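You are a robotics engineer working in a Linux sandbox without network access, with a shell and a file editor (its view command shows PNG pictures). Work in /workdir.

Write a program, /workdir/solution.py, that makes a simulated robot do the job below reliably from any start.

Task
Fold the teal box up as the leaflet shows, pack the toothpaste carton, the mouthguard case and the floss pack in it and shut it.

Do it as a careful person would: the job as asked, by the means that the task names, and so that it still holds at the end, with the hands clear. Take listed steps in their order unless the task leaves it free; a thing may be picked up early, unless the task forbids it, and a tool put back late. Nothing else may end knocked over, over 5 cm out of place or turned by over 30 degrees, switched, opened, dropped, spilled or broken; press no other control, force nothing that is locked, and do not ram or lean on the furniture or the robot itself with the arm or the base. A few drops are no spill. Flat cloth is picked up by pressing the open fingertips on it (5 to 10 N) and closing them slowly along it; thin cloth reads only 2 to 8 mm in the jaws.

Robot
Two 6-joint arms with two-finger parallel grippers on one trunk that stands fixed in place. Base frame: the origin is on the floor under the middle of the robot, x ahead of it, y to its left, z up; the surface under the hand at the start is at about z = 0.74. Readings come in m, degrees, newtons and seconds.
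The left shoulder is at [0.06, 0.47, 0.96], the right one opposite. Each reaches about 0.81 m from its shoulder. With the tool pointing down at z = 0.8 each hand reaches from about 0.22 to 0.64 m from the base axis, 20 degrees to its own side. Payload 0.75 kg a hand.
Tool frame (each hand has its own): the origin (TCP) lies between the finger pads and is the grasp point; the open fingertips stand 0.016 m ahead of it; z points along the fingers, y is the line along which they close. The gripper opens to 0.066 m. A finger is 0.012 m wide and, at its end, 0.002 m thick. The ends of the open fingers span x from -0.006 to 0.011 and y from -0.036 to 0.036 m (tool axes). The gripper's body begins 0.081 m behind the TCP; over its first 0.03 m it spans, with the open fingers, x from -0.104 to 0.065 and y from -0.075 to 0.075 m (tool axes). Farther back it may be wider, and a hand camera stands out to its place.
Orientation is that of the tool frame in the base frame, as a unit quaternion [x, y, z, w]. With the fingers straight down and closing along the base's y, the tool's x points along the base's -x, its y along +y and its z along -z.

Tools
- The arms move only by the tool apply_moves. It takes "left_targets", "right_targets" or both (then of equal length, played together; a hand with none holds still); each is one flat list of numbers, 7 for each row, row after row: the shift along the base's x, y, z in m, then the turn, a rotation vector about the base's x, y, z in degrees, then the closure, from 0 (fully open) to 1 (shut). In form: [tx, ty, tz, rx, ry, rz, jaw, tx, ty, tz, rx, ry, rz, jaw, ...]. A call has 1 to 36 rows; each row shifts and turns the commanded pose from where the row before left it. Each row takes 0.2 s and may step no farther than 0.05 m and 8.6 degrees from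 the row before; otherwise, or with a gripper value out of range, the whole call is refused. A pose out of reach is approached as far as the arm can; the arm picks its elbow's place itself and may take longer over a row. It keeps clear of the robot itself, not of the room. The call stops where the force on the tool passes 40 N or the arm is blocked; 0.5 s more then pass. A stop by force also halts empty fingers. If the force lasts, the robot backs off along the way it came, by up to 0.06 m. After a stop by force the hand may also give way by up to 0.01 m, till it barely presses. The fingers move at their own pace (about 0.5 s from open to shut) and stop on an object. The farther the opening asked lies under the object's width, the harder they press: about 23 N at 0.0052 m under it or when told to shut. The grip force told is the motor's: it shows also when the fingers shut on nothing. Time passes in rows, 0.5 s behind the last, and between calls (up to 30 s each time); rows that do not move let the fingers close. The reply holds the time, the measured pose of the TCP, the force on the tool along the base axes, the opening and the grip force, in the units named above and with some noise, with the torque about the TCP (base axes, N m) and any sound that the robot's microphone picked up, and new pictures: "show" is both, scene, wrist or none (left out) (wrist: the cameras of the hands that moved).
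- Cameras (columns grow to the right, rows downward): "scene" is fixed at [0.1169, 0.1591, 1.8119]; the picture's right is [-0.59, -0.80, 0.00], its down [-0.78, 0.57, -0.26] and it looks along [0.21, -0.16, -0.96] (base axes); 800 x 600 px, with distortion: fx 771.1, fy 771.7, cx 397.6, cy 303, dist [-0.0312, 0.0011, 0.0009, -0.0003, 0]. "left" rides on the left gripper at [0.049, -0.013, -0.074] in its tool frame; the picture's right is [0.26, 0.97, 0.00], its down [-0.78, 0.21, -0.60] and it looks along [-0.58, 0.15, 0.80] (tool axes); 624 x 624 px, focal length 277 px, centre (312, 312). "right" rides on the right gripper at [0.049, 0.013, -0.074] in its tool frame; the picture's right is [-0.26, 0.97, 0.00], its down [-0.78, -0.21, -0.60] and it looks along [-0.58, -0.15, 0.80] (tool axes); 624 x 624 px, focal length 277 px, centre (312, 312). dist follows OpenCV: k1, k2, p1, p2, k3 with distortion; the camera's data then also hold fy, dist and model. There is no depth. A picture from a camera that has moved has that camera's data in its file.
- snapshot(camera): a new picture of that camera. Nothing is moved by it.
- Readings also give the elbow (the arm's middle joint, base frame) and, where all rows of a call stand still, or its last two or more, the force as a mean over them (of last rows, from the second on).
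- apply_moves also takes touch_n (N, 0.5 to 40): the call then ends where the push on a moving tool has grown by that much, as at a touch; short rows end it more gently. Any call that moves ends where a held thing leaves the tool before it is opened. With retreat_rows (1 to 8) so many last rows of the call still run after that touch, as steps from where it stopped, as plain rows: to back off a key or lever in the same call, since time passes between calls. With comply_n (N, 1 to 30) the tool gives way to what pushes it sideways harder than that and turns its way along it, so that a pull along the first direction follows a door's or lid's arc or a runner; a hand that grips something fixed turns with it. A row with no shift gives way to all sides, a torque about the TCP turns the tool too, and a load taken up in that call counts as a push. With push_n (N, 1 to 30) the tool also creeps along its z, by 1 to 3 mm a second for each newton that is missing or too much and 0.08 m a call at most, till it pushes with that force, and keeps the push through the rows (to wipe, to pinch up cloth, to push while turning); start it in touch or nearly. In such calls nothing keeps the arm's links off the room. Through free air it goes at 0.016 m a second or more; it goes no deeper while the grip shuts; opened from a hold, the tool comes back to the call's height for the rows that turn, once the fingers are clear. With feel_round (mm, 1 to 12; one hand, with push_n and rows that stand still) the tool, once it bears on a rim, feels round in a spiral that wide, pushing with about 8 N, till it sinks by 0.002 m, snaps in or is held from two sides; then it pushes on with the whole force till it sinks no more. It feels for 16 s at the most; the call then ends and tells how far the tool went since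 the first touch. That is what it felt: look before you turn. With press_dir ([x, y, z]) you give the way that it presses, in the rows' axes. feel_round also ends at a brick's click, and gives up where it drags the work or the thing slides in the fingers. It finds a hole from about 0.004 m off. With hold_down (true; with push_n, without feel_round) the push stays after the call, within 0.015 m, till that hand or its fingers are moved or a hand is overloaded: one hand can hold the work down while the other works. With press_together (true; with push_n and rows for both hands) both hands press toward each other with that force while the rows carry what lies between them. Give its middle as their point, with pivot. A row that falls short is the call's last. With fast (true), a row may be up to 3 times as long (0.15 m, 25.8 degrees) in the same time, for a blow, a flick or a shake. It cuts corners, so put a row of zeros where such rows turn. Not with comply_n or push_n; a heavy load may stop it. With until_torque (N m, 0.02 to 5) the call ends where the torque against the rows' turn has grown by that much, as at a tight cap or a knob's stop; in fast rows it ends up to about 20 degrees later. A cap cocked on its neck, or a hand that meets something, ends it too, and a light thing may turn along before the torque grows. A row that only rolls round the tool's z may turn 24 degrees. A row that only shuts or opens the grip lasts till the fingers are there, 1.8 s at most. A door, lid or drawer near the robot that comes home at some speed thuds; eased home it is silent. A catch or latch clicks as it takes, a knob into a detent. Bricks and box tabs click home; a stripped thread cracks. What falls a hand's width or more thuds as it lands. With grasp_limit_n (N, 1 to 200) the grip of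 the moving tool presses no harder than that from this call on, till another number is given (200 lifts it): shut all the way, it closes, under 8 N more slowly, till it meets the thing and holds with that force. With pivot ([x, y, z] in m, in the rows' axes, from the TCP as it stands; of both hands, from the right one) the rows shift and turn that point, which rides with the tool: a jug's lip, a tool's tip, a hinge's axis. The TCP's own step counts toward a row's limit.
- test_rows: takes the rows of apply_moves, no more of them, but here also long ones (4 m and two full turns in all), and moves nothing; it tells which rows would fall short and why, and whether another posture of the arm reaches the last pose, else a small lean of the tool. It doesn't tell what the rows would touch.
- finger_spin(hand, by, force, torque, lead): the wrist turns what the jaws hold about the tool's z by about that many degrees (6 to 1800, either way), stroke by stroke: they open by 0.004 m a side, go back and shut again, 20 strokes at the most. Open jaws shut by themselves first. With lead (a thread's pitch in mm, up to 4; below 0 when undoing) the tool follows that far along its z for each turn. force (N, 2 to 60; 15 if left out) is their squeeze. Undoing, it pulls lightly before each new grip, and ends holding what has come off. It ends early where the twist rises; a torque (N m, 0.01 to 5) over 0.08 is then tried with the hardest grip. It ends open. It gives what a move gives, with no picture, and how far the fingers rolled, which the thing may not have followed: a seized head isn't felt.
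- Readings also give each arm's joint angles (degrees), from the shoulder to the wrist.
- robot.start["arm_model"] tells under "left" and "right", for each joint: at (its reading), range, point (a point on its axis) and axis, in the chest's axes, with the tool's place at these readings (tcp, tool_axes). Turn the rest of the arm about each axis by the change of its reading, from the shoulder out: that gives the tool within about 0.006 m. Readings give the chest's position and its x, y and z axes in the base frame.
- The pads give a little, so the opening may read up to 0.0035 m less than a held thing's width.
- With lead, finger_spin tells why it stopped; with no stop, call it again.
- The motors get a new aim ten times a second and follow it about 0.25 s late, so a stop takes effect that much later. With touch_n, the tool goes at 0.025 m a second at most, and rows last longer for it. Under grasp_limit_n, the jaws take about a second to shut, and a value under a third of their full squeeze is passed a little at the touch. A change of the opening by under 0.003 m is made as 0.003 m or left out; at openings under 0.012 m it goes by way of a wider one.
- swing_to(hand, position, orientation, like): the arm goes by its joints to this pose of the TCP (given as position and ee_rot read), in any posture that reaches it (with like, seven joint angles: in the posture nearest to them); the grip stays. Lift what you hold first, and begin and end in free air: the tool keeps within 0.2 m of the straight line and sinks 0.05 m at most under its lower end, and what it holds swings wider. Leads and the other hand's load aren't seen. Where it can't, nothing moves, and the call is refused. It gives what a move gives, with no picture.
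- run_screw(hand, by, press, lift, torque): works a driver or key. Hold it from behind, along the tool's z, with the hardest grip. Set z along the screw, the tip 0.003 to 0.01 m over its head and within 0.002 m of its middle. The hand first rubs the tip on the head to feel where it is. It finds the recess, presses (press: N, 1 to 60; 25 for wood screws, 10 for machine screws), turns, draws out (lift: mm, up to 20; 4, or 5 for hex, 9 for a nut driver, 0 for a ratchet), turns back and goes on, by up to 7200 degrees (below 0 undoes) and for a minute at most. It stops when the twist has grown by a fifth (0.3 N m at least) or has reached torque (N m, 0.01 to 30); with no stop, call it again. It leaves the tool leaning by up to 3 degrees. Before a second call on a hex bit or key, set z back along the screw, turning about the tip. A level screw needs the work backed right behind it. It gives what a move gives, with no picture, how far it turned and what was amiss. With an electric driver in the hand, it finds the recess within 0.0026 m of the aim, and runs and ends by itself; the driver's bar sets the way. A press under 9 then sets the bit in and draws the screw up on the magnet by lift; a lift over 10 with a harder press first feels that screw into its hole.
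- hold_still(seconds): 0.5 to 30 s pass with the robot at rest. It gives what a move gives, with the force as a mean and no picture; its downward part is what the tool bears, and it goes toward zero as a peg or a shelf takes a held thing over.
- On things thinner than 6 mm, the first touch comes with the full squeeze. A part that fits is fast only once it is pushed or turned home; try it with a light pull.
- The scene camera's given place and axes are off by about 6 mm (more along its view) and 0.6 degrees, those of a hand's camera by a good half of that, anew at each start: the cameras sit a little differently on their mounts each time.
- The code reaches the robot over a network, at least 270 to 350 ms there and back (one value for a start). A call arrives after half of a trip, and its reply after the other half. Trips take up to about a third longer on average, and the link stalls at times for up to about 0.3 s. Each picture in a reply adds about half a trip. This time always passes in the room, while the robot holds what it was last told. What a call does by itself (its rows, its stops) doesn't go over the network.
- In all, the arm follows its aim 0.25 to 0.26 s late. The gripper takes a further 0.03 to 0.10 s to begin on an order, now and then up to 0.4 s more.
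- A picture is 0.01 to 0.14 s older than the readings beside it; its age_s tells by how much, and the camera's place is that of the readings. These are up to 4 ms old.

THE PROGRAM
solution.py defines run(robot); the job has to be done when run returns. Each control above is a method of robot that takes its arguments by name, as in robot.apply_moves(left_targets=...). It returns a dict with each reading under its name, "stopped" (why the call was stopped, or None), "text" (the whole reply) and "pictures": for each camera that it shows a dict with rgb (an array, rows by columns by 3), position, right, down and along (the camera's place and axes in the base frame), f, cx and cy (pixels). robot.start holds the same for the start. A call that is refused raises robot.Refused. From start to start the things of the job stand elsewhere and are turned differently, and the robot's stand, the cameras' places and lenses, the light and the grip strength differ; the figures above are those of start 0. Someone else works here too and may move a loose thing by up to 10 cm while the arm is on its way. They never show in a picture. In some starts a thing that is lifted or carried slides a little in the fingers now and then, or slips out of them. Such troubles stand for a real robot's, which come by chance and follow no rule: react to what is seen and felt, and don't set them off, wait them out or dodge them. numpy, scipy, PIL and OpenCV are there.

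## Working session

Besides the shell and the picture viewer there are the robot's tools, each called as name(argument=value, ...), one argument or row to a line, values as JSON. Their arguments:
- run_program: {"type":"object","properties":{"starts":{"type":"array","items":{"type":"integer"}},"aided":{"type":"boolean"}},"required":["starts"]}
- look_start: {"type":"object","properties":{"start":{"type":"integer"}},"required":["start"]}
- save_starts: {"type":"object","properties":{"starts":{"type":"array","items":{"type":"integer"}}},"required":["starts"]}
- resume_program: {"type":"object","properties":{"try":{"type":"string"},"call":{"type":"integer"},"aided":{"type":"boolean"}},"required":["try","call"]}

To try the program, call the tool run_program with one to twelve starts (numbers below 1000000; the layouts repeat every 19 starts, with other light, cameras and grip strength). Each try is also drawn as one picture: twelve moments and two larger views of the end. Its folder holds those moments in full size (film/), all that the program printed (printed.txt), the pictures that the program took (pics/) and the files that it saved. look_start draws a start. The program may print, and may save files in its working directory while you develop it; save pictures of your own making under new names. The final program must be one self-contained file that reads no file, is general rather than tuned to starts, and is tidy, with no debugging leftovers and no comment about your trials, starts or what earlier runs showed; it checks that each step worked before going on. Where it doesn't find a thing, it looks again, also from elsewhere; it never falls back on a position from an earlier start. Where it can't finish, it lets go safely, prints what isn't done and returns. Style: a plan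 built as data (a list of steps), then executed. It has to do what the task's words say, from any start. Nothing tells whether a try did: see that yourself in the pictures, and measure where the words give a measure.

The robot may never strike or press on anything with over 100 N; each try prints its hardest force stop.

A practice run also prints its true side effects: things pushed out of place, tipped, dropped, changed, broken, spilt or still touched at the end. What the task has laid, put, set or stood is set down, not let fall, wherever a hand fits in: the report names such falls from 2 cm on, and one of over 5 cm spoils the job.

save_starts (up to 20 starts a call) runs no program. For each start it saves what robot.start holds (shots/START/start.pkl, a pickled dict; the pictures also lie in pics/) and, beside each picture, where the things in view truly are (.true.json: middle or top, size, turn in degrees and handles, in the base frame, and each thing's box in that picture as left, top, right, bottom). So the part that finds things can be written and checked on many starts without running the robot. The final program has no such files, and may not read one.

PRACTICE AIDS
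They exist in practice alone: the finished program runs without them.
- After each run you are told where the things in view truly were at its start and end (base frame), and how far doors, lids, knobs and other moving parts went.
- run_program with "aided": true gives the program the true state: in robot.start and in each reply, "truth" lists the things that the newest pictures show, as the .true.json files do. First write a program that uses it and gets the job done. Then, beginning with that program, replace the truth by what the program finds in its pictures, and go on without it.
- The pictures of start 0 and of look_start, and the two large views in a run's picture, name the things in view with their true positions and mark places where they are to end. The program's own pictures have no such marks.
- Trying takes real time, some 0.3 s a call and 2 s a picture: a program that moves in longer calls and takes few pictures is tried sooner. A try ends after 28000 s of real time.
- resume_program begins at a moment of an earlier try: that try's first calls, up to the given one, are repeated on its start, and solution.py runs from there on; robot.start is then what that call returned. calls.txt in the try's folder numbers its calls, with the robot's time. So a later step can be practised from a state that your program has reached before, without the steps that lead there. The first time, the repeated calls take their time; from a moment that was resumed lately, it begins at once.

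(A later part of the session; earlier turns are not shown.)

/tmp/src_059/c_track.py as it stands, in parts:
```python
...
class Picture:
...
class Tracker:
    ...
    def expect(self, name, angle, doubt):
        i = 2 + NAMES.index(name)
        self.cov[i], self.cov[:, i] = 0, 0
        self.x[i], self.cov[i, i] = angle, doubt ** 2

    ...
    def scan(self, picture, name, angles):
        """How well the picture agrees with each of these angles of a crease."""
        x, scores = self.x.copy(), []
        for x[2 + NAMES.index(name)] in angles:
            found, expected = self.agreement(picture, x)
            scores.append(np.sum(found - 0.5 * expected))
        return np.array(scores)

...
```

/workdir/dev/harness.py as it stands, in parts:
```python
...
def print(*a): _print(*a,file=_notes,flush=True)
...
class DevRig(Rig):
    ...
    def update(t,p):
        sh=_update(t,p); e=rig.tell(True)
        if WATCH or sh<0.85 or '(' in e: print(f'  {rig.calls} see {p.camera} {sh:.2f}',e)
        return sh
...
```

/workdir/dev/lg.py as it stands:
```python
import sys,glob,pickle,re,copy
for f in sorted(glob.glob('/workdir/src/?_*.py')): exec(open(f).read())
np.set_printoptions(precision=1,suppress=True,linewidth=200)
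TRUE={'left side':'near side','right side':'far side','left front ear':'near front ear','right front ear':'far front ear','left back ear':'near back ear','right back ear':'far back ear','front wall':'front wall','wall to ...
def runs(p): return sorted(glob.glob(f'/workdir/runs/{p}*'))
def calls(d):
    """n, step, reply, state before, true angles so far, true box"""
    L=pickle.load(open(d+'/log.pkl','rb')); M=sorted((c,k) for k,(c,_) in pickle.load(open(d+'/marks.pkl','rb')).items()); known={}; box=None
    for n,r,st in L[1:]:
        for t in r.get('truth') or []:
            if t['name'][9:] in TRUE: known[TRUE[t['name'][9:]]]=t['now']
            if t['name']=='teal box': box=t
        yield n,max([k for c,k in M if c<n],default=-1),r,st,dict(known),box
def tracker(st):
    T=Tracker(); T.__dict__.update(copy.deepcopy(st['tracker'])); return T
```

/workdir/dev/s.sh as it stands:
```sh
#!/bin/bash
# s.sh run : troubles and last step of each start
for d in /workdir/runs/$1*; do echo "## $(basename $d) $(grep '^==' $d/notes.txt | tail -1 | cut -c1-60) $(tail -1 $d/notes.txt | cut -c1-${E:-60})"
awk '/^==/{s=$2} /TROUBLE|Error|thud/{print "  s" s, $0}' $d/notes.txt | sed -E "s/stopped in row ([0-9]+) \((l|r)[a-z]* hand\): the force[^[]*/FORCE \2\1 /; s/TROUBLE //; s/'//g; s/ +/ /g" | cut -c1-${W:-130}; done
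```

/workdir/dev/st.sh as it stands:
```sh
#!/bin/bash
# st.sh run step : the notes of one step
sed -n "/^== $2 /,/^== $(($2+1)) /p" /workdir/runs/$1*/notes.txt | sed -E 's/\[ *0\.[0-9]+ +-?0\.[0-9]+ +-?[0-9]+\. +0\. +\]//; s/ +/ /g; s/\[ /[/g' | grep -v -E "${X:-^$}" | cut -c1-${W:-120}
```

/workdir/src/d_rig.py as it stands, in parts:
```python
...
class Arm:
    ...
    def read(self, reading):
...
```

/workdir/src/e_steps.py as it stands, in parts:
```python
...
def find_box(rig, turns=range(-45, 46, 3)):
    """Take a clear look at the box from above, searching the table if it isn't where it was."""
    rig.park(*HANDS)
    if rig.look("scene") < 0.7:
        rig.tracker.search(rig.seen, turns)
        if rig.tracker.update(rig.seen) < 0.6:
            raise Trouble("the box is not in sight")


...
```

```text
truly, parts that move: teal box front wall turns from 90 (shut) to 0 (open) degrees: -0 at the start, -3.4 to 92.5 on the way, 53.6 at the end; teal box wall top turns from 90 (shut) to 0 (open) degrees: -0 at the start, -0.1 to 68.6 on the way, 42.1 at the end; teal box right side turns from 90 (shut) to 0 (open) degrees: -0 at the start, -0 to 143.3 on the way, 83.3 at the end; teal box inner wall turns from 90 (shut) to 0 (open) degrees: -0 at the start, -0.1 to 124.7 on the way, 36.7 at the end; teal box right front ear turns from 90 (shut) to 0 (open) degrees: -0 at the start, -15.9 to 149.6 on the way, 84.9 at the end; teal box left side turns from 90 (shut) to 0 (open) degrees: -0 at the start, -0 to 140.2 on the way, 80.7 at the end; teal box left front ear turns from 90 (shut) to 0 (open) degrees: -0 at the start, -7.9 to 151.4 on the way, 85.6 at the end; teal box back wall turns from 90 (shut) to 0 (open) degrees: -0 at the start, -3 to 3.9 on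 the way, 1.9 at the end

start 117: the program ran to its end; ended at 1193 s after 628 calls; force stops 1, the hardest at 40 N; side effects: wj kit inner is still touched; wj kit back is still touched; wj kit front is still touched; picture: runs/060_start117/film.png
truly, at the start (base frame, m): teal box middle [0.433, 0.236, 0.741], turned 6.0 degrees; toothpaste carton middle [0.356, -0.007, 0.753], turned -19.0 degrees; teal box inside top [0.433, 0.237, 0.743], turned 6.0 degrees; mouthguard case middle [0.344, -0.103, 0.752], turned -39.0 degrees; floss pack middle [0.505, -0.03, 0.75], turned 81.0 degrees; teal box back wall middle [0.423, 0.338, 0.741], turned to -0.0 degrees (shut 90.0, open 0.0); teal box right back ear middle [0.536, 0.349, 0.741], turned to 0.0 degrees (shut 90.0, open 0.0); teal box lid middle [0.414, 0.436, 0.741], turned to 0.0 degrees (shut 90.0, open 0.0); teal box right lid wing middle [0.515, 0.449, 0.741], turned to 0.0 degrees (shut 90.0, open 0.0); teal box right side middle [0.546, 0.247, 0.741], turned to -0.0 degrees (shut 90.0, open 0.0); teal box left back ear middle [0.311, 0.327, 0.741], turned to 0.0 degrees (shut 90.0, open 0.0); teal box left lid wing middle [0.312, 0.429, 0.741], turned to 0.0 degrees (shut 90.0, open 0.0); teal box left side middle [0.321, 0.225, 0.741], turned to -0.0 degrees (shut 90.0, open 0.0); leaflet middle [0.716, 0.284, 0.873], turned -87.0 degrees; teal box lid flap middle [0.405, 0.529, 0.741], turned to 0.0 degrees (shut 90.0, open 0.0); teal box front wall middle [0.443, 0.133, 0.741], turned to -0.0 degrees (shut 90.0, open 0.0)
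truly, at the end (base frame, m): teal box middle [0.206, -0.457, 1.014], turned 39.0 degrees; toothpaste carton middle [0.517, -0.397, 0.753], turned -90.0 degrees; mouthguard case middle [0.406, -0.443, 0.752], turned -2.0 degrees; floss pack middle [0.507, -0.516, 0.75], turned 0.0 degrees; teal box right front ear middle [0.282, -0.482, 1.069], turned to 90.0 degrees (shut 90.0, open 0.0); teal box front wall middle [0.241, -0.519, 1.052], turned to 90.4 degrees (shut 90.0, open 0.0); teal box inner wall middle [0.233, -0.511, 1.056], turned to 124.4 degrees (shut 90.0, open 0.0); teal box wall top middle [0.23, -0.519, 1.079], turned to 42.4 degrees (shut 90.0, open 0.0); teal box right side middle [0.262, -0.406, 1.064], turned to 88.4 degrees (shut 90.0, open 0.0); teal box left front ear middle [0.196, -0.552, 1.035], turned to 90.0 degrees (shut 90.0, open 0.0); teal box left side middle [0.132, -0.511, 1.014], turned to 88.3 degrees (shut 90.0, open 0.0); teal box right back ear middle [0.197, -0.365, 1.044], turned to 89.4 degrees (shut 90.0, open 0.0); teal box left back ear middle [0.111, -0.435, 1.01], turned to 89.9 degrees (shut 90.0, open 0.0); teal box back wall middle [0.146, -0.375, 0.995], turned to -2.6 degrees (shut 90.0, open 0.0); teal box lid middle [0.092, -0.297, 0.972], turned to -1.8 degrees (shut 90.0, open 0.0); teal box right lid wing middle [0.166, -0.233, 1.001], turned to 0.1 degrees (shut 90.0, open 0.0)
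truly, parts that move: teal box back wall turns from 90 (shut) to 0 (open) degrees: -0 at the start, -4.1 to 0.2 on the way, -2.6 at the end; teal box right back ear turns from 90 (shut) to 0 (open) degrees: 0 at the start, -18.2 to 161.5 on the way, 89.4 at the end; teal box lid turns from 90 (shut) to 0 (open) degrees: 0 at the start, -1.8 to 0.5 on the way, -1.8 at the end; teal box right lid wing turns from 90 (shut) to 0 (open) degrees: 0 at the start, 0 to 0.1 on the way, 0.1 at the end; teal box right side turns from 90 (shut) to 0 (open) degrees: -0 at the start, -0 to 145.1 on the way, 88.4 at the end; teal box left back ear turns from 90 (shut) to 0 (open) degrees: 0 at the start, -7.7 to 162.6 on the way, 89.9 at the end; teal box left lid wing turns from 90 (shut) to 0 (open) degrees: 0 at the start, 0 to 0.1 on the way, 0.1 at the end; teal box left side turns from 90 (shut) to 0 (open) degrees: -0 at the start, -0 to 140.2 on the way, 88.3 at the end

start 118: the program ran to its end; ended at 1232 s after 679 calls; force stops 5, the hardest at 48 N; side effects: none; picture: runs/060_start118/film.png
truly, at the start (base frame, m): teal box middle [0.382, 0.154, 0.741], turned 28.0 degrees; toothpaste carton middle [0.553, -0.021, 0.753], turned 20.0 degrees; teal box inside top [0.381, 0.156, 0.743], turned 28.0 degrees; mouthguard case middle [0.348, -0.224, 0.752], turned -106.0 degrees; floss pack middle [0.441, -0.207, 0.75], turned -100.0 degrees; teal box left side middle [0.281, 0.102, 0.741], turned to -0.0 degrees (shut 90.0, open 0.0); teal box left front ear middle [0.329, 0.011, 0.741], turned to -0.0 degrees (shut 90.0, open 0.0); teal box front wall middle [0.43, 0.062, 0.741], turned to -0.0 degrees (shut 90.0, open 0.0); teal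 box left back ear middle [0.234, 0.193, 0.741], turned to 0.0 degrees (shut 90.0, open 0.0); teal box back wall middle [0.334, 0.246, 0.741], turned to -0.0 degrees (shut 90.0, open 0.0); teal box wall top middle [0.443, 0.036, 0.741], turned to -0.0 degrees (shut 90.0, open 0.0); teal box inner wall middle [0.457, 0.01, 0.741], turned to -0.0 degrees (shut 90.0, open 0.0); teal box right side middle [0.482, 0.206, 0.741], turned to -0.0 degrees (shut 90.0, open 0.0); teal box right front ear middle [0.529, 0.115, 0.741], turned to -0.0 degrees (shut 90.0, open 0.0); teal box right back ear middle [0.435, 0.297, 0.741], turned to 0.0 degrees (shut 90.0, open 0.0); teal box left lid wing middle [0.197, 0.288, 0.741], turned to 0.0 degrees (shut 90.0, open 0.0)
truly, at the end (base frame, m): teal box middle [0.371, 0.087, 0.742], turned 4.0 degrees; toothpaste carton middle [0.531, -0.394, 0.753], turned 90.0 degrees; teal box inside top [0.371, 0.088, 0.743], turned 4.0 degrees; mouthguard case middle [0.421, -0.444, 0.752], turned 180.0 degrees; floss pack middle [0.299, -0.335, 0.75], turned -90.0 degrees; teal box inner wall middle [0.378, 0.001, 0.801], turned to 68.7 degrees (shut 90.0, open 0.0); teal box wall top middle [0.379, -0.022, 0.787], turned to 33.6 degrees (shut 90.0, open 0.0); teal box front wall middle [0.378, -0.006, 0.763], turned to 52.2 degrees (shut 90.0, open 0.0); teal box right front ear middle [0.436, 0.016, 0.77], turned to 86.1 degrees (shut 90.0, open 0.0); teal box left front ear middle [0.316, 0.007, 0.772], turned to 85.9 degrees (shut 90.0, open 0.0); teal box right side middle [0.46, 0.093, 0.768], turned to 85.1 degrees (shut 90.0, open 0.0); teal box left side middle [0.281, 0.08, 0.768], turned to 82.0 degrees (shut 90.0, open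 0.0); teal box right back ear middle [0.425, 0.163, 0.77], turned to 91.1 degrees (shut 90.0, open 0.0); teal box left back ear middle [0.305, 0.155, 0.772], turned to 90.6 degrees (shut 90.0, open 0.0); teal box back wall middle [0.364, 0.19, 0.741], turned to -0.0 degrees (shut 90.0, open 0.0); teal box lid flap middle [0.35, 0.38, 0.742], turned to 0.4 degrees (shut 90.0, open 0.0)
truly, parts that move: teal box left side turns from 90 (shut) to 0 (open) degrees: -0 at the start, -0 to 139.7 on the way, 82 at the end; teal box left front ear turns from 90 (shut) to 0 (open) degrees: -0 at the start, -7.1 to 151.4 on the way, 85.9 at the end; teal box front wall turns from 90 (shut) to 0 (open) degrees: -0 at the start, -2 to 91.8 on the way, 52.2 at the end; teal box left back ear turns from 90 (shut) to 0 (open) degrees: 0 at the start, -7.3 to 161.2 on the way, 90.6 at the end; teal box back wall turns from 90 (shut) to 0 (open) degrees: -0 at the start, -2.2 to 0.2 on the way, -0 at the end; teal box wall top turns from 90 (shut) to 0 (open) degrees: -0 at the start, -0.1 to 60.4 on the way, 33.6 at the end; teal box inner wall turns from 90 (shut) to 0 (open) degrees: -0 at the start, -0.1 to 122.9 on the way, 68.7 at the end; teal box right side turns from 90 (shut) to 0 (open) degrees: -0 at the start, -0 to 145.3 on the way, 85.1 at the end

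start 119: the program ran to its end; ended at 2073 s after 1089 calls; force stops 1, the hardest at 41 N; side effects: none; picture: runs/060_start119/film.png
truly, at the start (base frame, m): teal box middle [0.314, 0.15, 0.741], turned -32.0 degrees; toothpaste carton middle [0.449, -0.31, 0.753], turned 77.0 degrees; teal box inside top [0.315, 0.151, 0.743], turned -32.0 degrees; mouthguard case middle [0.359, -0.168, 0.752], turned -158.0 degrees; floss pack middle [0.453, -0.063, 0.75], turned -114.0 degrees; teal box right side middle [0.41, 0.09, 0.741], turned to -0.0 degrees (shut 90.0, open 0.0); teal box right back ear middle [0.464, 0.177, 0.741], turned to 0.0 degrees (shut 90.0, open 0.0); teal box back wall middle [0.369, 0.237, 0.741], turned to -0.0 degrees (shut 90.0, open 0.0); teal box right front ear middle [0.356, 0.003, 0.741], turned to -0.0 degrees (shut 90.0, open 0.0); teal box front wall middle [0.26, 0.062, 0.741], turned to -0.0 degrees (shut 90.0, open 0.0); teal box right lid wing middle [0.509, 0.269, 0.741], turned to 0.0 degrees (shut 90.0, open 0.0); teal box lid middle [0.421, 0.32, 0.741], turned to 0.0 degrees (shut 90.0, open 0.0); teal box left side middle [0.218, 0.21, 0.741], turned to -0.0 degrees (shut 90.0, open 0.0); teal box left back ear middle [0.273, 0.297, 0.741], turned to 0.0 degrees (shut 90.0, open 0.0); teal box wall top middle [0.244, 0.037, 0.741], turned to -0.0 degrees (shut 90.0, open 0.0); leaflet middle [0.672, 0.089, 0.873], turned -94.0 degrees
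truly, at the end (base frame, m): teal box middle [0.35, 0.1, 0.741], turned 0.0 degrees; toothpaste carton middle [0.349, 0.14, 0.756], turned -1.0 degrees; teal box inside top [0.35, 0.102, 0.743], turned 0.0 degrees; mouthguard case middle [0.373, 0.082, 0.755], turned -87.0 degrees; floss pack middle [0.309, 0.086, 0.753], turned -89.0 degrees; new sieve middle [0.3, -0.65, 0.766], turned -90.0 degrees
truly, parts that move: teal box right side turns from 90 (shut) to 0 (open) degrees: -0 at the start, -0 to 143.3 on the way, 89.6 at the end; teal box right back ear turns from 90 (shut) to 0 (open) degrees: 0 at the start, -16.8 to 162.6 on the way, 93 at the end; teal box back wall turns from 90 (shut) to 0 (open) degrees: -0 at the start, -3.8 to 90.6 on the way, 87.6 at the end; teal box right front ear turns from 90 (shut) to 0 (open) degrees: -0 at the start, -16.8 to 151.7 on the way, 89.6 at the end; teal box front wall turns from 90 (shut) to 0 (open) degrees: -0 at the start, -2.3 to 91.5 on the way, 89.5 at the end; teal box right lid wing turns from 90 (shut) to 0 (open) degrees: 0 at the start, 0 to 158.6 on the way, 90.1 at the end; teal box lid turns from 90 (shut) to 0 (open) degrees: 0 at the start, -1.5 to 92.7 on the way, 92.7 at the end; teal box left side turns from 90 (shut) to 0 (open) degrees: -0 at the start, -0 to 143 on the way, 89.6 at the end

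start 120: the program ran to its end; ended at 1048 s after 547 calls; force stops 1, the hardest at 40 N; side effects: wj kit front is still touched; wj kit roll is still touched; wj kit inner is still touched; wj kit lid is still touched; wj kit left side is still touched; picture: runs/060_start120/film.png
truly, at the start (base frame, m): teal box middle [0.455, 0.322, 0.741], turned -19.0 degrees; toothpaste carton middle [0.379, 0.002, 0.753], turned 25.0 degrees; teal box inside top [0.455, 0.323, 0.743], turned -19.0 degrees; mouthguard case middle [0.233, -0.108, 0.752], turned -64.0 degrees; floss pack middle [0.497, 0.052, 0.75], turned -82.0 degrees; teal box inner wall middle [0.401, 0.168, 0.741], turned to -0.0 degrees (shut 90.0, open 0.0); teal box left front ear middle [0.314, 0.262, 0.741], turned to -0.0 degrees (shut 90.0, open 0.0); teal box front wall middle [0.421, 0.224, 0.741], turned to -0.0 degrees (shut 90.0, open 0.0); teal box wall top middle [0.411, 0.196, 0.741], turned to -0.0 degrees (shut 90.0, open 0.0); teal box left side middle [0.348, 0.359, 0.741], turned to -0.0 degrees (shut 90.0, open 0.0); teal box right front ear middle [0.528, 0.188, 0.741], turned to -0.0 degrees (shut 90.0, open 0.0); teal box left back ear middle [0.381, 0.455, 0.741], turned to 0.0 degrees (shut 90.0, open 0.0); teal box right side middle [0.562, 0.284, 0.741], turned to -0.0 degrees (shut 90.0, open 0.0); teal box back wall middle [0.488, 0.419, 0.741], turned to -0.0 degrees (shut 90.0, open 0.0); leaflet middle [0.701, 0.218, 0.873], turned -97.0 degrees; teal box right back ear middle [0.595, 0.381, 0.741], turned to 0.0 degrees (shut 90.0, open 0.0)
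truly, at the end (base frame, m): teal box middle [0.249, -0.452, 0.929], turned 79.0 degrees; toothpaste carton middle [0.525, -0.384, 0.753], turned 90.0 degrees; mouthguard case middle [0.418, -0.442, 0.752], turned 176.0 degrees; floss pack middle [0.515, -0.513, 0.75], turned -90.0 degrees; teal box right front ear middle [0.257, -0.452, 1.036], turned to 70.1 degrees (shut 90.0, open 0.0); teal box inner wall middle [0.26, -0.527, 1.033], turned to 99.9 degrees (shut 90.0, open 0.0); teal box front wall middle [0.279, -0.512, 1.007], turned to 4.5 degrees (shut 90.0, open 0.0); teal box wall top middle [0.285, -0.53, 1.03], turned to 9.2 degrees (shut 90.0, open 0.0); teal box left front ear middle [0.239, -0.543, 0.963], turned to 85.3 degrees (shut 90.0, open 0.0); teal box right side middle [0.238, -0.381, 0.988], turned to 83.7 degrees (shut 90.0, open 0.0); teal box left side middle [0.21, -0.523, 0.89], turned to 91.7 degrees (shut 90.0, open 0.0); teal box right back ear middle [0.208, -0.362, 0.918], turned to 90.1 degrees (shut 90.0, open 0.0); teal box left back ear middle [0.193, -0.456, 0.851], turned to 89.6 degrees (shut 90.0, open 0.0); teal box back wall middle [0.212, -0.392, 0.853], turned to 11.2 degrees (shut 90.0, open 0.0); new sieve middle [0.3, -0.5, 0.766], turned -90.0 degrees; teal box lid middle [0.18, -0.336, 0.781], turned to -13.8 degrees (shut 90.0, open 0.0)
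truly, parts that move: teal box inner wall turns from 90 (shut) to 0 (open) degrees: -0 at the start, -0 to 123.4 on the way, 99.9 at the end; teal box left front ear turns from 90 (shut) to 0 (open) degrees: -0 at the start, -19.7 to 151.8 on the way, 85.3 at the end; teal box front wall turns from 90 (shut) to 0 (open) degrees: -0 at the start, -2.3 to 90.8 on the way, 4.5 at the end; teal box wall top turns from 90 (shut) to 0 (open) degrees: -0 at the start, -4.5 to 58.6 on the way, 9.2 at the end; teal box left side turns from 90 (shut) to 0 (open) degrees: -0 at the start, -0 to 145.3 on the way, 91.7 at the end; teal box right front ear turns from 90 (shut) to 0 (open) degrees: -0 at the start, -17.4 to 151.1 on the way, 70.1 at the end; teal box left back ear turns from 90 (shut) to 0 (open) degrees: 0 at the start, -20 to 163.3 on the way, 89.6 at the end; teal box right side turns from 90 (shut) to 0 (open) degrees: -0 at the start, -0 to 144.7 on the way, 83.7 at the end

start 121: the program ran to its end; ended at 1189 s after 628 calls; force stops 1, the hardest at 40 N; side effects: wj kit front is still touched; wj kit inner is still touched; wj kit back is still touched; picture: runs/060_start121/film.png
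truly, at the start (base frame, m): teal box middle [0.266, 0.201, 0.741], turned 6.0 degrees; toothpaste carton middle [0.293, -0.041, 0.753], turned -143.0 degrees; teal box inside top [0.266, 0.202, 0.743], turned 6.0 degrees; mouthguard case middle [0.416, -0.15, 0.752], turned 56.0 degrees; floss pack middle [0.503, -0.056, 0.75], turned 111.0 degrees; teal box right side middle [0.379, 0.212, 0.741], turned to -0.0 degrees (shut 90.0, open 0.0); teal box right back ear middle [0.369, 0.314, 0.741], turned to 0.0 degrees (shut 90.0, open 0.0); teal box right front ear middle [0.389, 0.11, 0.741], turned to -0.0 degrees (shut 90.0, open 0.0); teal box back wall middle [0.256, 0.303, 0.741], turned to -0.0 degrees (shut 90.0, open 0.0); teal box inner wall middle [0.282, 0.039, 0.741], turned to -0.0 degrees (shut 90.0, open 0.0); teal box front wall middle [0.277, 0.098, 0.741], turned to -0.0 degrees (shut 90.0, open 0.0); teal box wall top middle [0.279, 0.068, 0.741], turned to -0.0 degrees (shut 90.0, open 0.0); teal box right lid wing middle [0.348, 0.414, 0.741], turned to 0.0 degrees (shut 90.0, open 0.0); teal box left side middle [0.154, 0.19, 0.741], turned to -0.0 degrees (shut 90.0, open 0.0); teal box lid middle [0.247, 0.401, 0.741], turned to 0.0 degrees (shut 90.0, open 0.0); leaflet middle [0.662, 0.282, 0.873], turned -98.0 degrees
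truly, at the end (base frame, m): teal box middle [0.212, -0.464, 1.009], turned 37.0 degrees; toothpaste carton middle [0.526, -0.39, 0.753], turned -89.0 degrees; mouthguard case middle [0.412, -0.442, 0.752], turned -2.0 degrees; floss pack middle [0.514, -0.51, 0.75], turned 91.0 degrees; teal box right front ear middle [0.293, -0.488, 1.058], turned to 89.8 degrees (shut 90.0, open 0.0); teal box front wall middle [0.249, -0.524, 1.049], turned to 90.3 degrees (shut 90.0, open 0.0); teal box inner wall middle [0.241, -0.515, 1.053], turned to 125.0 degrees (shut 90.0, open 0.0); teal box wall top middle [0.24, -0.521, 1.077], turned to 40.6 degrees (shut 90.0, open 0.0); teal box right side middle [0.275, -0.411, 1.049], turned to 88.2 degrees (shut 90.0, open 0.0); teal box left front ear middle [0.201, -0.556, 1.04], turned to 89.8 degrees (shut 90.0, open 0.0); teal box left side middle [0.136, -0.514, 1.021], turned to 88.2 degrees (shut 90.0, open 0.0); teal box right back ear middle [0.21, -0.369, 1.032], turned to 89.8 degrees (shut 90.0, open 0.0); teal box left back ear middle [0.118, -0.438, 1.013], turned to 89.3 degrees (shut 90.0, open 0.0); teal box back wall middle [0.154, -0.381, 0.988], turned to -6.7 degrees (shut 90.0, open 0.0); teal box lid middle [0.103, -0.304, 0.957], turned to -1.6 degrees (shut 90.0, open 0.0); teal box right lid wing middle [0.182, -0.241, 0.973], turned to 0.2 degrees (shut 90.0, open 0.0)
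truly, parts that move: teal box right side turns from 90 (shut) to 0 (open) degrees: -0 at the start, -0 to 145.3 on the way, 88.2 at the end; teal box right back ear turns from 90 (shut) to 0 (open) degrees: 0 at the start, -24.2 to 161.2 on the way, 89.8 at the end; teal box right front ear turns from 90 (shut) to 0 (open) degrees: -0 at the start, -24.3 to 150.7 on the way, 89.8 at the end; teal box back wall turns from 90 (shut) to 0 (open) degrees: -0 at the start, -6.8 to 0.4 on the way, -6.7 at the end; teal box inner wall turns from 90 (shut) to 0 (open) degrees: -0 at the start, -0 to 125 on the way, 125 at the end; teal box front wall turns from 90 (shut) to 0 (open) degrees: -0 at the start, -1.5 to 91.6 on the way, 90.3 at the end; teal box wall top turns from 90 (shut) to 0 (open) degrees: -0 at the start, -0.2 to 58.9 on the way, 40.6 at the end; teal box right lid wing turns from 90 (shut) to 0 (open) degrees: 0 at the start, 0 to 0.2 on the way, 0.2 at the end

start 122: the program ran to its end; ended at 840 s after 469 calls; force stops 1, the hardest at 43 N; side effects: none; picture: runs/060_start122/film.png
truly, at the start (base frame, m): teal box middle [0.411, 0.144, 0.741], turned -19.0 degrees; toothpaste carton middle [0.632, -0.104, 0.753], turned 74.0 degrees; teal box inside top [0.412, 0.146, 0.743], turned -19.0 degrees; mouthguard case middle [0.542, -0.115, 0.752], turned -80.0 degrees; floss pack middle [0.464, -0.17, 0.75], turned -86.0 degrees; new sieve middle [0.35, -0.65, 0.766], turned -90.0 degrees; teal box left side middle [0.304, 0.18, 0.741], turned to -0.0 degrees (shut 90.0, open 0.0); teal box left front ear middle [0.272, 0.083, 0.741], turned to -0.0 degrees (shut 90.0, open 0.0); teal box front wall middle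 [0.378, 0.046, 0.741], turned to -0.0 degrees (shut 90.0, open 0.0); teal box wall top middle [0.369, 0.018, 0.741], turned to -0.0 degrees (shut 90.0, open 0.0); teal box inner wall middle [0.36, -0.01, 0.741], turned to -0.0 degrees (shut 90.0, open 0.0); teal box left back ear middle [0.337, 0.277, 0.741], turned to 0.0 degrees (shut 90.0, open 0.0); teal box back wall middle [0.444, 0.242, 0.741], turned to -0.0 degrees (shut 90.0, open 0.0); teal box right side middle [0.519, 0.108, 0.741], turned to -0.0 degrees (shut 90.0, open 0.0); teal box right front ear middle [0.486, 0.011, 0.741], turned to -0.0 degrees (shut 90.0, open 0.0); teal box right back ear middle [0.551, 0.205, 0.741], turned to 0.0 degrees (shut 90.0, open 0.0)
truly, at the end (base frame, m): teal box middle [0.429, 0.128, 0.742], turned 7.0 degrees; toothpaste carton middle [0.409, -0.437, 0.753], turned -3.0 degrees; teal box inside top [0.429, 0.13, 0.743], turned 7.0 degrees; mouthguard case middle [0.539, -0.298, 0.752], turned 178.0 degrees; floss pack middle [0.526, -0.392, 0.75], turned -90.0 degrees; new sieve middle [0.35, -0.65, 0.766], turned -90.0 degrees; teal box lid flap middle [0.395, 0.421, 0.742], turned to 0.0 degrees (shut 90.0, open 0.0); teal box left lid wing middle [0.304, 0.32, 0.742], turned to 0.2 degrees (shut 90.0, open 0.0); teal box lid middle [0.406, 0.328, 0.742], turned to -0.0 degrees (shut 90.0, open 0.0); teal box left back ear middle [0.327, 0.22, 0.768], turned to -2.4 degrees (shut 90.0, open 0.0); teal box right lid wing middle [0.507, 0.343, 0.742], turned to 0.2 degrees (shut 90.0, open 0.0)
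truly, parts that move: teal box left side turns from 90 (shut) to 0 (open) degrees: -0 at the start, -0 to 143.6 on the way, 84.8 at the end; teal box left front ear turns from 90 (shut) to 0 (open) degrees: -0 at the start, -15.9 to 0.1 on the way, -2.1 at the end; teal box front wall turns from 90 (shut) to 0 (open) degrees: -0 at the start, -0 to 0.1 on the way, 0.1 at the end; teal box wall top turns from 90 (shut) to 0 (open) degrees: -0 at the start, -0.1 to -0 on the way, -0 at the end; teal box inner wall turns from 90 (shut) to 0 (open) degrees: -0 at the start, -0 to 0.1 on the way, 0 at the end; teal box left back ear turns from 90 (shut) to 0 (open) degrees: 0 at the start, -16.1 to 0 on the way, -2.4 at the end; teal box back wall turns from 90 (shut) to 0 (open) degrees: -0 at the start, -0 to 0.3 on the way, -0 at the end; teal box right side turns from 90 (shut) to 0 (open) degrees: -0 at the start, -0 to 143.1 on the way, 80.3 at the end

start 123: the program ran to its end; ended at 1743 s after 914 calls; force stops 1, the hardest at 40 N; side effects: none; picture: runs/060_start123/film.png
truly, at the start (base frame, m): teal box middle [0.318, 0.246, 0.741], turned -23.0 degrees; toothpaste carton middle [0.321, -0.029, 0.753], turned -113.0 degrees; teal box inside top [0.319, 0.248, 0.743], turned -23.0 degrees; mouthguard case middle [0.447, -0.091, 0.752], turned -172.0 degrees; floss pack middle [0.466, 0.067, 0.75], turned -24.0 degrees; teal box inner wall middle [0.254, 0.097, 0.741], turned to -0.0 degrees (shut 90.0, open 0.0); teal box wall top middle [0.266, 0.124, 0.741], turned to -0.0 degrees (shut 90.0, open 0.0); teal box lid middle [0.398, 0.431, 0.741], turned to 0.0 degrees (shut 90.0, open 0.0); teal box right front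 ear middle [0.382, 0.107, 0.741], turned to -0.0 degrees (shut 90.0, open 0.0); teal box back wall middle [0.359, 0.341, 0.741], turned to -0.0 degrees (shut 90.0, open 0.0); teal box front wall middle [0.278, 0.151, 0.741], turned to -0.0 degrees (shut 90.0, open 0.0); teal box right lid wing middle [0.493, 0.394, 0.741], turned to 0.0 degrees (shut 90.0, open 0.0); teal box right back ear middle [0.463, 0.296, 0.741], turned to 0.0 degrees (shut 90.0, open 0.0); teal box left lid wing middle [0.305, 0.474, 0.741], turned to 0.0 degrees (shut 90.0, open 0.0); teal box lid flap middle [0.435, 0.517, 0.741], turned to 0.0 degrees (shut 90.0, open 0.0); teal box left back ear middle [0.255, 0.385, 0.741], turned to 0.0 degrees (shut 90.0, open 0.0)
truly, at the end (base frame, m): teal box middle [0.422, -0.042, 0.742], turned -1.0 degrees; toothpaste carton middle [0.417, -0.442, 0.753], turned -180.0 degrees; teal box inside top [0.422, -0.04, 0.743], turned -1.0 degrees; mouthguard case middle [0.295, -0.332, 0.752], turned -91.0 degrees; floss pack middle [0.537, -0.3, 0.75], turned -91.0 degrees; new sieve middle [0.3, -0.55, 0.766], turned -90.0 degrees; teal box lid flap middle [0.428, 0.243, 0.759], turned to 54.7 degrees (shut 90.0, open 0.0)
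truly, parts that move: teal box inner wall turns from 90 (shut) to 0 (open) degrees: -0 at the start, -0 to 123.4 on the way, 89.6 at the end; teal box wall top turns from 90 (shut) to 0 (open) degrees: -0 at the start, -0.9 to 90.4 on the way, 89.6 at the end; teal box lid turns from 90 (shut) to 0 (open) degrees: 0 at the start, -0.7 to 1.2 on the way, 0 at the end; teal box right front ear turns from 90 (shut) to 0 (open) degrees: -0 at the start, -11.8 to 150.5 on the way, 89.6 at the end; teal box back wall turns from 90 (shut) to 0 (open) degrees: -0 at the start, -1.7 to 0.3 on the way, -0 at the end; teal box front wall turns from 90 (shut) to 0 (open) degrees: -0 at the start, -1.2 to 91.8 on the way, 89.5 at the end; teal box right lid wing turns from 90 (shut) to 0 (open) degrees: 0 at the start, 0 to 159.2 on the way, 92 at the end; teal box right back ear turns from 90 (shut) to 0 (open) degrees: 0 at the start, -12 to 161.8 on the way, 90.7 at the end

start 124: the program ran to its end; ended at 1128 s after 624 calls; force stops 3, the hardest at 44 N; side effects: none; picture: runs/060_start124/film.png
truly, at the start (base frame, m): teal box middle [0.292, 0.145, 0.741], turned -13.0 degrees; toothpaste carton middle [0.274, -0.095, 0.753], turned -38.0 degrees; teal box inside top [0.293, 0.147, 0.743], turned -13.0 degrees; mouthguard case middle [0.389, -0.179, 0.752], turned -118.0 degrees; floss pack middle [0.459, -0.059, 0.75], turned 105.0 degrees; teal box right back ear middle [0.425, 0.22, 0.741], turned to 0.0 degrees (shut 90.0, open 0.0); teal box right side middle [0.403, 0.12, 0.741], turned to -0.0 degrees (shut 90.0, open 0.0); teal box back wall middle [0.315, 0.246, 0.741], turned to -0.0 degrees (shut 90.0, open 0.0);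 teal box right lid wing middle [0.437, 0.322, 0.741], turned to 0.0 degrees (shut 90.0, open 0.0); teal box right front ear middle [0.38, 0.02, 0.741], turned to -0.0 degrees (shut 90.0, open 0.0); teal box inner wall middle [0.257, -0.013, 0.741], turned to -0.0 degrees (shut 90.0, open 0.0); teal box lid middle [0.337, 0.342, 0.741], turned to 0.0 degrees (shut 90.0, open 0.0); teal box front wall middle [0.27, 0.044, 0.741], turned to -0.0 degrees (shut 90.0, open 0.0); teal box wall top middle [0.263, 0.015, 0.741], turned to -0.0 degrees (shut 90.0, open 0.0); teal box left back ear middle [0.205, 0.27, 0.741], turned to 0.0 degrees (shut 90.0, open 0.0); teal box left side middle [0.182, 0.17, 0.741], turned to -0.0 degrees (shut 90.0, open 0.0)
truly, at the end (base frame, m): teal box middle [0.376, 0.066, 0.742], turned 6.0 degrees; toothpaste carton middle [0.532, -0.39, 0.753], turned -90.0 degrees; teal box inside top [0.376, 0.067, 0.743], turned 6.0 degrees; mouthguard case middle [0.419, -0.441, 0.752], turned 177.0 degrees; floss pack middle [0.297, -0.332, 0.75], turned 89.0 degrees; teal box right back ear middle [0.428, 0.145, 0.771], turned to 90.7 degrees (shut 90.0, open 0.0); teal box left back ear middle [0.308, 0.132, 0.771], turned to 89.6 degrees (shut 90.0, open 0.0); teal box back wall middle [0.365, 0.168, 0.742], turned to 0.0 degrees (shut 90.0, open 0.0); teal box inner wall middle [0.386, -0.02, 0.8], turned to 73.6 degrees (shut 90.0, open 0.0); teal box right side middle [0.466, 0.076, 0.768], turned to 82.8 degrees (shut 90.0, open 0.0); teal box wall top middle [0.389, -0.043, 0.787], turned to 32.3 degrees (shut 90.0, open 0.0); teal box right front ear middle [0.445, -0.003, 0.771], turned to 84.8 degrees (shut 90.0, open 0.0);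 teal box left side middle [0.287, 0.055, 0.768], turned to 83.3 degrees (shut 90.0, open 0.0); teal box front wall middle [0.387, -0.027, 0.763], turned to 51.9 degrees (shut 90.0, open 0.0); teal box lid middle [0.354, 0.266, 0.741], turned to -0.0 degrees (shut 90.0, open 0.0); teal box left front ear middle [0.325, -0.016, 0.771], turned to 86.2 degrees (shut 90.0, open 0.0)
truly, parts that move: teal box right back ear turns from 90 (shut) to 0 (open) degrees: 0 at the start, -14.6 to 160.9 on the way, 90.7 at the end; teal box right side turns from 90 (shut) to 0 (open) degrees: -0 at the start, -0 to 142.8 on the way, 82.8 at the end; teal box back wall turns from 90 (shut) to 0 (open) degrees: -0 at the start, -3.6 to 0.2 on the way, 0 at the end; teal box right lid wing turns from 90 (shut) to 0 (open) degrees: 0 at the start, 0 to 0.2 on the way, 0.2 at the end; teal box right front ear turns from 90 (shut) to 0 (open) degrees: -0 at the start, -14.6 to 150.9 on the way, 84.8 at the end; teal box inner wall turns from 90 (shut) to 0 (open) degrees: -0 at the start, -0 to 126.1 on the way, 73.6 at the end; teal box lid turns from 90 (shut) to 0 (open) degrees: 0 at the start, -0.3 to 3.1 on the way, -0 at the end; teal box front wall turns from 90 (shut) to 0 (open) degrees: -0 at the start, -2 to 92.1 on the way, 51.9 at the end

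start 131: the program ran to its end; ended at 1287 s after 688 calls; force stops 3, the hardest at 46 N; side effects: none; picture: runs/060_start131/film.png
truly, at the start (base frame, m): teal box middle [0.3, 0.05, 0.741], turned 7.0 degrees; toothpaste carton middle [0.227, -0.228, 0.753], turned 95.0 degrees; teal box inside top [0.3, 0.051, 0.743], turned 7.0 degrees; mouthguard case middle [0.385, -0.273, 0.752], turned -102.0 degrees; floss pack middle [0.417, -0.183, 0.75], turned -33.0 degrees; teal box right side middle [0.412, 0.064, 0.741], turned to -0.0 degrees (shut 90.0, open 0.0); teal box front wall middle [0.313, -0.053, 0.741], turned to -0.0 degrees (shut 90.0, open 0.0); teal box right front ear middle [0.425, -0.038, 0.741], turned to -0.0 degrees (shut 90.0, open 0.0); teal box wall top middle [0.317, -0.083, 0.741], turned to -0.0 degrees (shut 90.0, open 0.0); teal box back wall middle [0.287, 0.152, 0.741], turned to -0.0 degrees (shut 90.0, open 0.0); teal box right back ear middle [0.399, 0.166, 0.741], turned to 0.0 degrees (shut 90.0, open 0.0); teal box inner wall middle [0.321, -0.112, 0.741], turned to -0.0 degrees (shut 90.0, open 0.0); teal box left side middle [0.188, 0.035, 0.741], turned to -0.0 degrees (shut 90.0, open 0.0); teal box left front ear middle [0.201, -0.066, 0.741], turned to -0.0 degrees (shut 90.0, open 0.0); teal box left back ear middle [0.175, 0.137, 0.741], turned to 0.0 degrees (shut 90.0, open 0.0); leaflet middle [0.631, -0.006, 0.873], turned -101.0 degrees
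truly, at the end (base frame, m): teal box middle [0.379, 0.079, 0.742], turned 6.0 degrees; toothpaste carton middle [0.418, -0.441, 0.753], turned 0.0 degrees; teal box inside top [0.379, 0.081, 0.743], turned 6.0 degrees; mouthguard case middle [0.296, -0.331, 0.752], turned -90.0 degrees; floss pack middle [0.535, -0.298, 0.75], turned 1.0 degrees; teal box inner wall middle [0.388, -0.007, 0.803], turned to 67.8 degrees (shut 90.0, open 0.0); teal box wall top middle [0.39, -0.029, 0.787], turned to 31.7 degrees (shut 90.0, open 0.0); teal box right front ear middle [0.45, 0.011, 0.774], turned to 86.4 degrees (shut 90.0, open 0.0); teal box front wall middle [0.388, -0.013, 0.763], turned to 52.7 degrees (shut 90.0, open 0.0); teal box left back ear middle [0.312, 0.146, 0.771], turned to 89.9 degrees (shut 90.0, open 0.0); teal box right back ear middle [0.435, 0.158, 0.774], turned to 89.9 degrees (shut 90.0, open 0.0); teal box back wall middle [0.369, 0.182, 0.741], turned to -0.0 degrees (shut 90.0, open 0.0); teal box lid middle [0.359, 0.279, 0.741], turned to -0.0 degrees (shut 90.0, open 0.0); teal box right side middle [0.471, 0.088, 0.768], turned to 77.3 degrees (shut 90.0, open 0.0); teal box left front ear middle [0.326, -0.002, 0.771], turned to 86.1 degrees (shut 90.0, open 0.0); teal box left lid wing middle [0.257, 0.273, 0.742], turned to 0.3 degrees (shut 90.0, open 0.0)
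truly, parts that move: teal box right side turns from 90 (shut) to 0 (open) degrees: -0 at the start, -0 to 134.1 on the way, 77.3 at the end; teal box front wall turns from 90 (shut) to 0 (open) degrees: -0 at the start, -1.7 to 92.4 on the way, 52.7 at the end; teal box right front ear turns from 90 (shut) to 0 (open) degrees: -0 at the start, -1.3 to 151.4 on the way, 86.4 at the end; teal box wall top turns from 90 (shut) to 0 (open) degrees: -0 at the start, -3.5 to 58.5 on the way, 31.7 at the end; teal box back wall turns from 90 (shut) to 0 (open) degrees: -0 at the start, -4.3 to 0.2 on the way, -0 at the end; teal box right back ear turns from 90 (shut) to 0 (open) degrees: 0 at the start, -1.3 to 161.8 on the way, 89.9 at the end; teal box inner wall turns from 90 (shut) to 0 (open) degrees: -0 at the start, -0 to 124.3 on the way, 67.8 at the end; teal box left side turns from 90 (shut) to 0 (open) degrees: -0 at the start, -0 to 144.5 on the way, 83.6 at the end
```

```bash
cd /workdir && E=12 W=84 dev/s.sh 060 | sed -E 's/\[lock_front_wall, /[/; s/ call [0-9]+ t=None//; s/the box is not/box not/; s/== ([0-9]+) .*(FAILED)/\1 \2/' | grep -v 'not in sight'
```

```text
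## 060_start114 9 FAILED
 s2 36 stopped in row 5 (right hand): the held thing left the tool; the commanded po
 s9 551 the inner wall is not rolled in [roll_front_wall] [ 0.361 0
 s9 560 a place is out of reach [roll_front_wall, hold_down] [ 0.25
 s9 566 a place is out of reach [roll_front_wall, hold_down] [ 0.25
 s9 569 a place is out of reach [roll_front_wall, hold_down] [ 0.25
## 060_start115 9 FAILED
 s8 408 FORCE r3 [lift_inner_wall, stroke, go] [ 0.353 -0.012 0. 0. ] top=2 inner=2
 s9 533 the inner wall is not rolled in [roll_front_wall] [0.363 0.
 s9 574 the inner wall is not rolled in [roll_front_wall] [0.365 0.
 s9 613 FORCE r2 [roll_front_wall, lead] [0.373 0.012 1. 0. ] nfe=9
 s9 649 FORCE r3 [roll_front_wall, lead] [0.375 0.02 2. 0. ] nfe=97
## 060_start116 9 FAILED
 s5 251 FORCE l2 [fold_up, stand_up, stroke] [0.403 0.127 8. 0. ]
 s9 517 FORCE l1 [click_tabs, press_down] [0.359 0.011 2. 2. ] top=
 s9 556 FORCE r2 [roll_front_wall, lead] [0.37 0.01 2. 0. ] top=61 
## 060_start117 9 FAILED
 s5 280 FORCE l3 [fold_up, stand_up, stroke] [0.389 0.129 5. 0. ]
 s6 456 the near back ear is not between the fingers [fold_ears, turn_ear] [ 0.356 0
 s9 617 the inner wall is not rolled in [roll_front_wall] [ 0.359 0
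## 060_start118 9 FAILED
 s4 90 the box does not slide to its place [slide_box] [0.351 0.128 3. 0. ]
 s4 185 FORCE l10 [fold_up, stand_up, sweep] [0.339 0.13 3. 0. ] fs=115
 s5 238 FORCE l3 [fold_up, stand_up, stroke] [0.396 0.127 6. 0. ]
 s8 445 FORCE r2 [lift_inner_wall, stroke, go] [ 0.347 -0.01 0. 0. ] top=6 inner=12
 s8 459 FORCE r3 [lift_inner_wall, stroke, go] [ 0.347 -0.003 0. 0. ] top=2 inner=3
 s9 580 the inner wall is not rolled in [roll_front_wall] [ 0.362 0
 s9 621 FORCE r2 [roll_front_wall, lead] [0.367 0.039 0. 0. ]
 s9 666 the inner wall is not rolled in [roll_front_wall] [0.372 0.
 s9 676 box not where it was [lift_inner_wall, sight] [0.371
## 060_start119 == 19 END call 1089 [ 0.347  0.098 -0.619] == 19 END ca
 s1 12 the toothpaste carton has moved [set_aside, carry] [ 0.314 0.15 -32. 0. ]
 s4 177 FORCE l10 [fold_up, stand_up, sweep] [ 0.326 0.14 -5. 0. ] fs=116
 s12 869 the near wing does not stand up [fold_up] [ 0.433 -0.044 -2. 0. ]
 s12 901 the near wing does not stand up [fold_up] [ 0.428 -0.044 -2. 0. ]
 s14 986 stopped in row 5 (right hand): the held thing left the tool; the commanded 
## 060_start120 9 FAILED
 s3 52 the floss pack is not between the fingers [set_aside, carry] [ 0.455 0.322 -1
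 s4 135 FORCE l5 [fold_up, stand_up, stroke] [ 0.33 0.145 -4. 0. ]
 s9 537 the inner wall is not rolled in [roll_front_wall] [ 0.355 0
## 060_start121 9 FAILED
 s3 50 the floss pack has moved [set_aside, carry] [0.266 0.201 6. 0. ]
 s3 68 stopped in row 6 (right hand): the held thing left the tool; the commanded po
 s5 434 FORCE l1 [fold_up, sweep, go] [0.403 0.124 6. 0. ] ns=133
 s9 617 the inner wall is not rolled in [roll_front_wall] [0.357 0.
## 060_start122 5 FAILED
 s5 249 the card is not under the fingers [fold_up, stand_up, sweep] [0.399 0.133 2.
 s5 350 the near side does not stand up [fold_up] [0.446 0.127 4. 0. ]
 s5 381 the near side does not stand up [fold_up] [0.426 0.128 6. 0. ]
 s5 469 the near side does not stand up [fold_up] [0.429 0.128 7. 0. ]
## 060_start123 12 FAILED
 s1 14 the toothpaste carton has moved [set_aside, carry] [ 0.318 0.246 -23. 0. ]
 s12 748 FORCE l2 [fold_up, stand_up, stroke] [ 0.399 -0.039 0. 0. ]
 s12 852 the near wing does not stand up [fold_up] [ 0.423 -0.043 -3. 0. ]
 s12 883 the near wing does not stand up [fold_up] [ 0.421 -0.041 -1. 0. ]
 s12 914 the near wing does not stand up [fold_up] [ 0.422 -0.042 -1. 0. ]
## 060_start124 9 FAILED
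 s9 498 the inner wall is not rolled in [roll_front_wall] [0.361 0.
 s9 537 FORCE r2 [roll_front_wall, lead] [0.369 0.018 0. 0. ] ns=85
 s9 577 FORCE r2 [roll_front_wall, lead] [0.373 0.037 3. 0. ] nfe=9
 s9 618 FORCE r2 [roll_front_wall, lead] [0.377 0.042 4. 0. ] nfe=9
## 060_start131 9 FAILED
 s3 44 the floss pack is not where it was [set_aside, carry] [0.3 0.05 7. 0. ]
 s3 49 the floss pack is not where it was [set_aside, carry] [0.3 0.05 7. 0. ]
 s3 59 FORCE r4 [set_aside, carry, move] [0.3 0.05 7. 0. ]
 s9 556 the inner wall is not rolled in [roll_front_wall] [0.359 0.
 s9 596 FORCE r1 [roll_front_wall, lead] [0.366 0.037 1. 0. ] nfe=1
 s9 636 FORCE r1 [roll_front_wall, lead] [0.37 0.046 2. 0. ] fs=89 
 s9 682 the inner wall is not rolled in [roll_front_wall] [0.381 0.
```

```bash
cd /workdir && for s in 119 115; do echo "#### $s"; X='see ' W=140 dev/st.sh 060_start$s 9 | sed -n '7,26p' | sed -E 's/ F=\[[^]]*\]//; s/\. / /g; s/\.\]/]/g; s/, /,/g'; done
```

```text
#### 119
 523 (-76,91,56,45) w=56/0 lag=[-1 -2] P=[-2 5] front=74
 526 (-54,85,56,45) w=57/0 lag=[-3 -3] P=[-3 2] nfe=90 ffe=90 front=90
 527 (-43,71,51,30) w=51/0 lag=[1 -1] P=[-3 2] nfe=98 ffe=100 front=92 top=14 inner=52
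 529 (-41,56,46,20) w=46/0 lag=[1 -3] P=[-0 -1] ffe=99 inner=72
 530 (-43,43,40,10) w=40/0 lag=[0 -3] P=[-0 -1] nfe=93 ffe=94 inner=95
 533 (-47,33,34,0) w=34/3 lag=[-0 -6] P=[2 -3] nfe=91 ffe=91 top=12 inner=109
 536 (-53,25,27,0) w=28/7 lag=[1 -3] P=[4 -9] ns=85 fs=85 front=90 top=23 inner=118
537 STOP stopped in row 1 (right hand): the held thing left the tool; the commanded pose is now the measured one
539 STOP stopped in row 1 (right hand): the held thing left the tool; the commanded pose is now the measured one
541 STOP stopped in row 1 (right hand): the held thing left the tool; the commanded pose is now the measured one
 542 (-58,17,21,0) w=21/4 lag=[1 -4] P=[5 -8] ns=87 fs=87 top=32 inner=124
543 STOP stopped in row 4 (right hand): the held thing left the tool; the commanded pose is now the measured one
 545 squeezed w=10.4 f=27.1 top=49
553 STOP stopped in row 1 (right hand): the held thing left the tool; the commanded pose is now the measured one
 558 bore [0 0 -28.792] [1 -8.1 35.3] top=70 inner=106
 560 squeezed 8.4 top=66 inner=114
 565 bore [0 0 -28.541] [-0.3 -2.6 37.7] top=71 inner=106
 567 squeezed 8.4 top=65 inner=115
571 HEARD click,click
 573 bore [0 0 -30.5] [-0.1 -0.5 36.2] ns=90 fs=90 top=94 inner=86
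#### 115
 513 (-76,91,56,45) w=56/0 lag=[-0 -2] P=[-1 4] front=77 inner=30
 515 (-54,85,56,45) w=56/0 lag=[-2 -3] P=[1 1] nfe=91 ffe=92 front=91 inner=32
 518 (-43,71,51,30) w=50/1 lag=[-3 -4] P=[-2 -0] nfe=107 ffe=101 front=92 top=21 inner=47
 520 (-41,56,46,20) w=46/1 lag=[-1 -2] P=[-1 -2] nfe=95 ffe=93 inner=76
 523 (-43,43,40,10) w=40/0 lag=[-1 -1] P=[-2 -6] fs=82 nfe=92 ffe=92 front=91 top=20 inner=100
525 STOP stopped in row 1 (right hand): the held thing left the tool; the commanded pose is now the measured one
 526 (-47,33,34,0) w=34/1 lag=[-0 -2] P=[-4 -7] ns=84 fs=84 top=25 inner=110
 528 (-53,25,27,0) w=28/6 lag=[0 -3] P=[-2 -9] nfe=90 ffe=90 top=31 inner=116
530 STOP stopped in row 1 (right hand): the held thing left the tool; the commanded pose is now the measured one
 531 (-58,17,21,0) w=22/2 lag=[1 -1] P=[2 -9] ns=87 fs=87 top=40 inner=122
 533 squeezed w=8.4 f=32.6 [0.363 0.014 0 1 ] top=55 inner=124
 533 TROUBLE the inner wall is not rolled in ['lock_front_wall','roll_front_wall'] [0.363 0.014 0 1 ]
 551 (-174,8,0,45) w=0/24 lag=[0 -1] P=[0 0] ns=83 fs=80 nfe=87 ffe=85 front=51 top=32 inner=72
 552 (-160,22,0,45) w=0/24 lag=[-0 0] P=[0 0] 
 553 (-148,45,10,45) w=10/0 lag=[-1 1] P=[0 0] 
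 554 (-125,68,30,45) w=30/0 lag=[-1 1] P=[0 0] 
 555 (-100,82,48,45) w=48/0 lag=[-0 -0] P=[0 0] 
 556 (-76,91,56,45) w=56/0 lag=[1 1] P=[0 0] 
 559 (-54,85,56,45) w=55/0 lag=[-6 -10] P=[1 -8] ffe=94 front=81 top=30 inner=69
 562 (-43,71,51,30) w=50/0 lag=[-4 -12] P=[-0 -10] nfe=89 ffe=88 front=85
```

```bash
cd /workdir && grep -h -m1 'squeezed w' runs/060*/notes.txt | awk '{printf "%s ", $3}'; echo; cat > dev/t7.py <<'E'
import sys
exec(open('/workdir/dev/lg.py').read())
for p in sys.argv[1:]:
  for d in runs(p):
    for n,s,r,st,k,b in calls(d):
        if s==9 and r['args'][0]=='snapshot' and r['args'][1]['camera']=='left' and st['tracker']['x'][11]>50 and abs(st['tracker']['x'][12]-120)<8:
            T=tracker(st); P=Picture('left',r['pictures']['left']); T.expect('inner wall',120,12); T.update(P)
            T.expect('wall top',0,1); A=np.arange(20,190,20.); sc=T.scan(P,'inner wall',A)
            print(d[-7:],n,[round(k.get(x,0)) for x in('front wall','wall top','inner wall')],sc.round().astype(int))
E
sed -i 's/\[11\]>50/[10]>50/; s/\[12\]-120/[11]-120/' dev/t7.py; python3 dev/t7.py 052_start10 060_start119 060_start123 060_start116
```

```text
w=8.1 w=8.4 w=9.7 w=8.1 w=8.0 w=10.4 w=8.2 w=8.3 w=8.9 w=8.2 w=8.4 
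tart100 578 [76, -1, 36] [-54 -54 -53 -46 -38 -32 -32 -28 -69]
tart100 580 [78, -2, 34] [-52 -59 -68 -76 -54 -40 -40 -40 -77]
tart100 597 [52, 0, 39] [-28 -16 -32 -32 -24 -40 -47 -54 -54]
tart100 604 [52, 0, 39] [  1 -10  -8  -8  -4 -30 -24 -28 -28]
tart102 402 [90, 51, 122] [-15 -13 -12  -8   2  10  10  10 -32]
tart102 404 [90, 51, 122] [ -4  10 -12 -22   2  13  14  14 -26]
tart104 444 [79, -1, 34] [-30 -36 -28 -33 -22 -12 -10 -10 -54]
tart104 446 [79, -1, 34] [-48 -45 -53 -60 -42 -30 -30 -29 -70]
tart104 462 [50, -1, 43] [  4   2  14   9  11 -18 -12 -18 -17]
tart104 500 [90, 25, 128] [  8  -2   0   1   8  20  20  20 -14]
tart104 502 [90, 25, 128] [  0   2  -4  -3   6  15  16  12 -16]
tart104 518 [53, 11, 79] [ 8  7 10 14 28  7 28 28 25]
tart104 550 [90, 53, 121] [-12 -18 -27 -13   3   5   4   4 -30]
tart104 552 [90, 53, 121] [ -1  -4 -11 -18   2  12  12  12 -20]
tart119 549 [90, 51, 120] [-12 -10 -10  -4   6  14  14  15 -30]
tart119 551 [90, 51, 120] [ -3   8 -12 -20   4  14  14  16 -24]
tart123 518 [90, 54, 121] [ -5  -6  -4  -2   9  14  14  14 -18]
tart123 520 [90, 54, 121] [  2  10  -8 -15   2  12  12  13 -15]
tart116 510 [90, 54, 121] [-13 -10 -12  -6   2  12  12  14 -30]
tart116 512 [90, 54, 121] [ -7 -13 -10 -10  -2  10  10  10 -30]
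tart116 527 [52, 36, 74] [  2   0   2   3   8 -12 -15 -22 -21]
```

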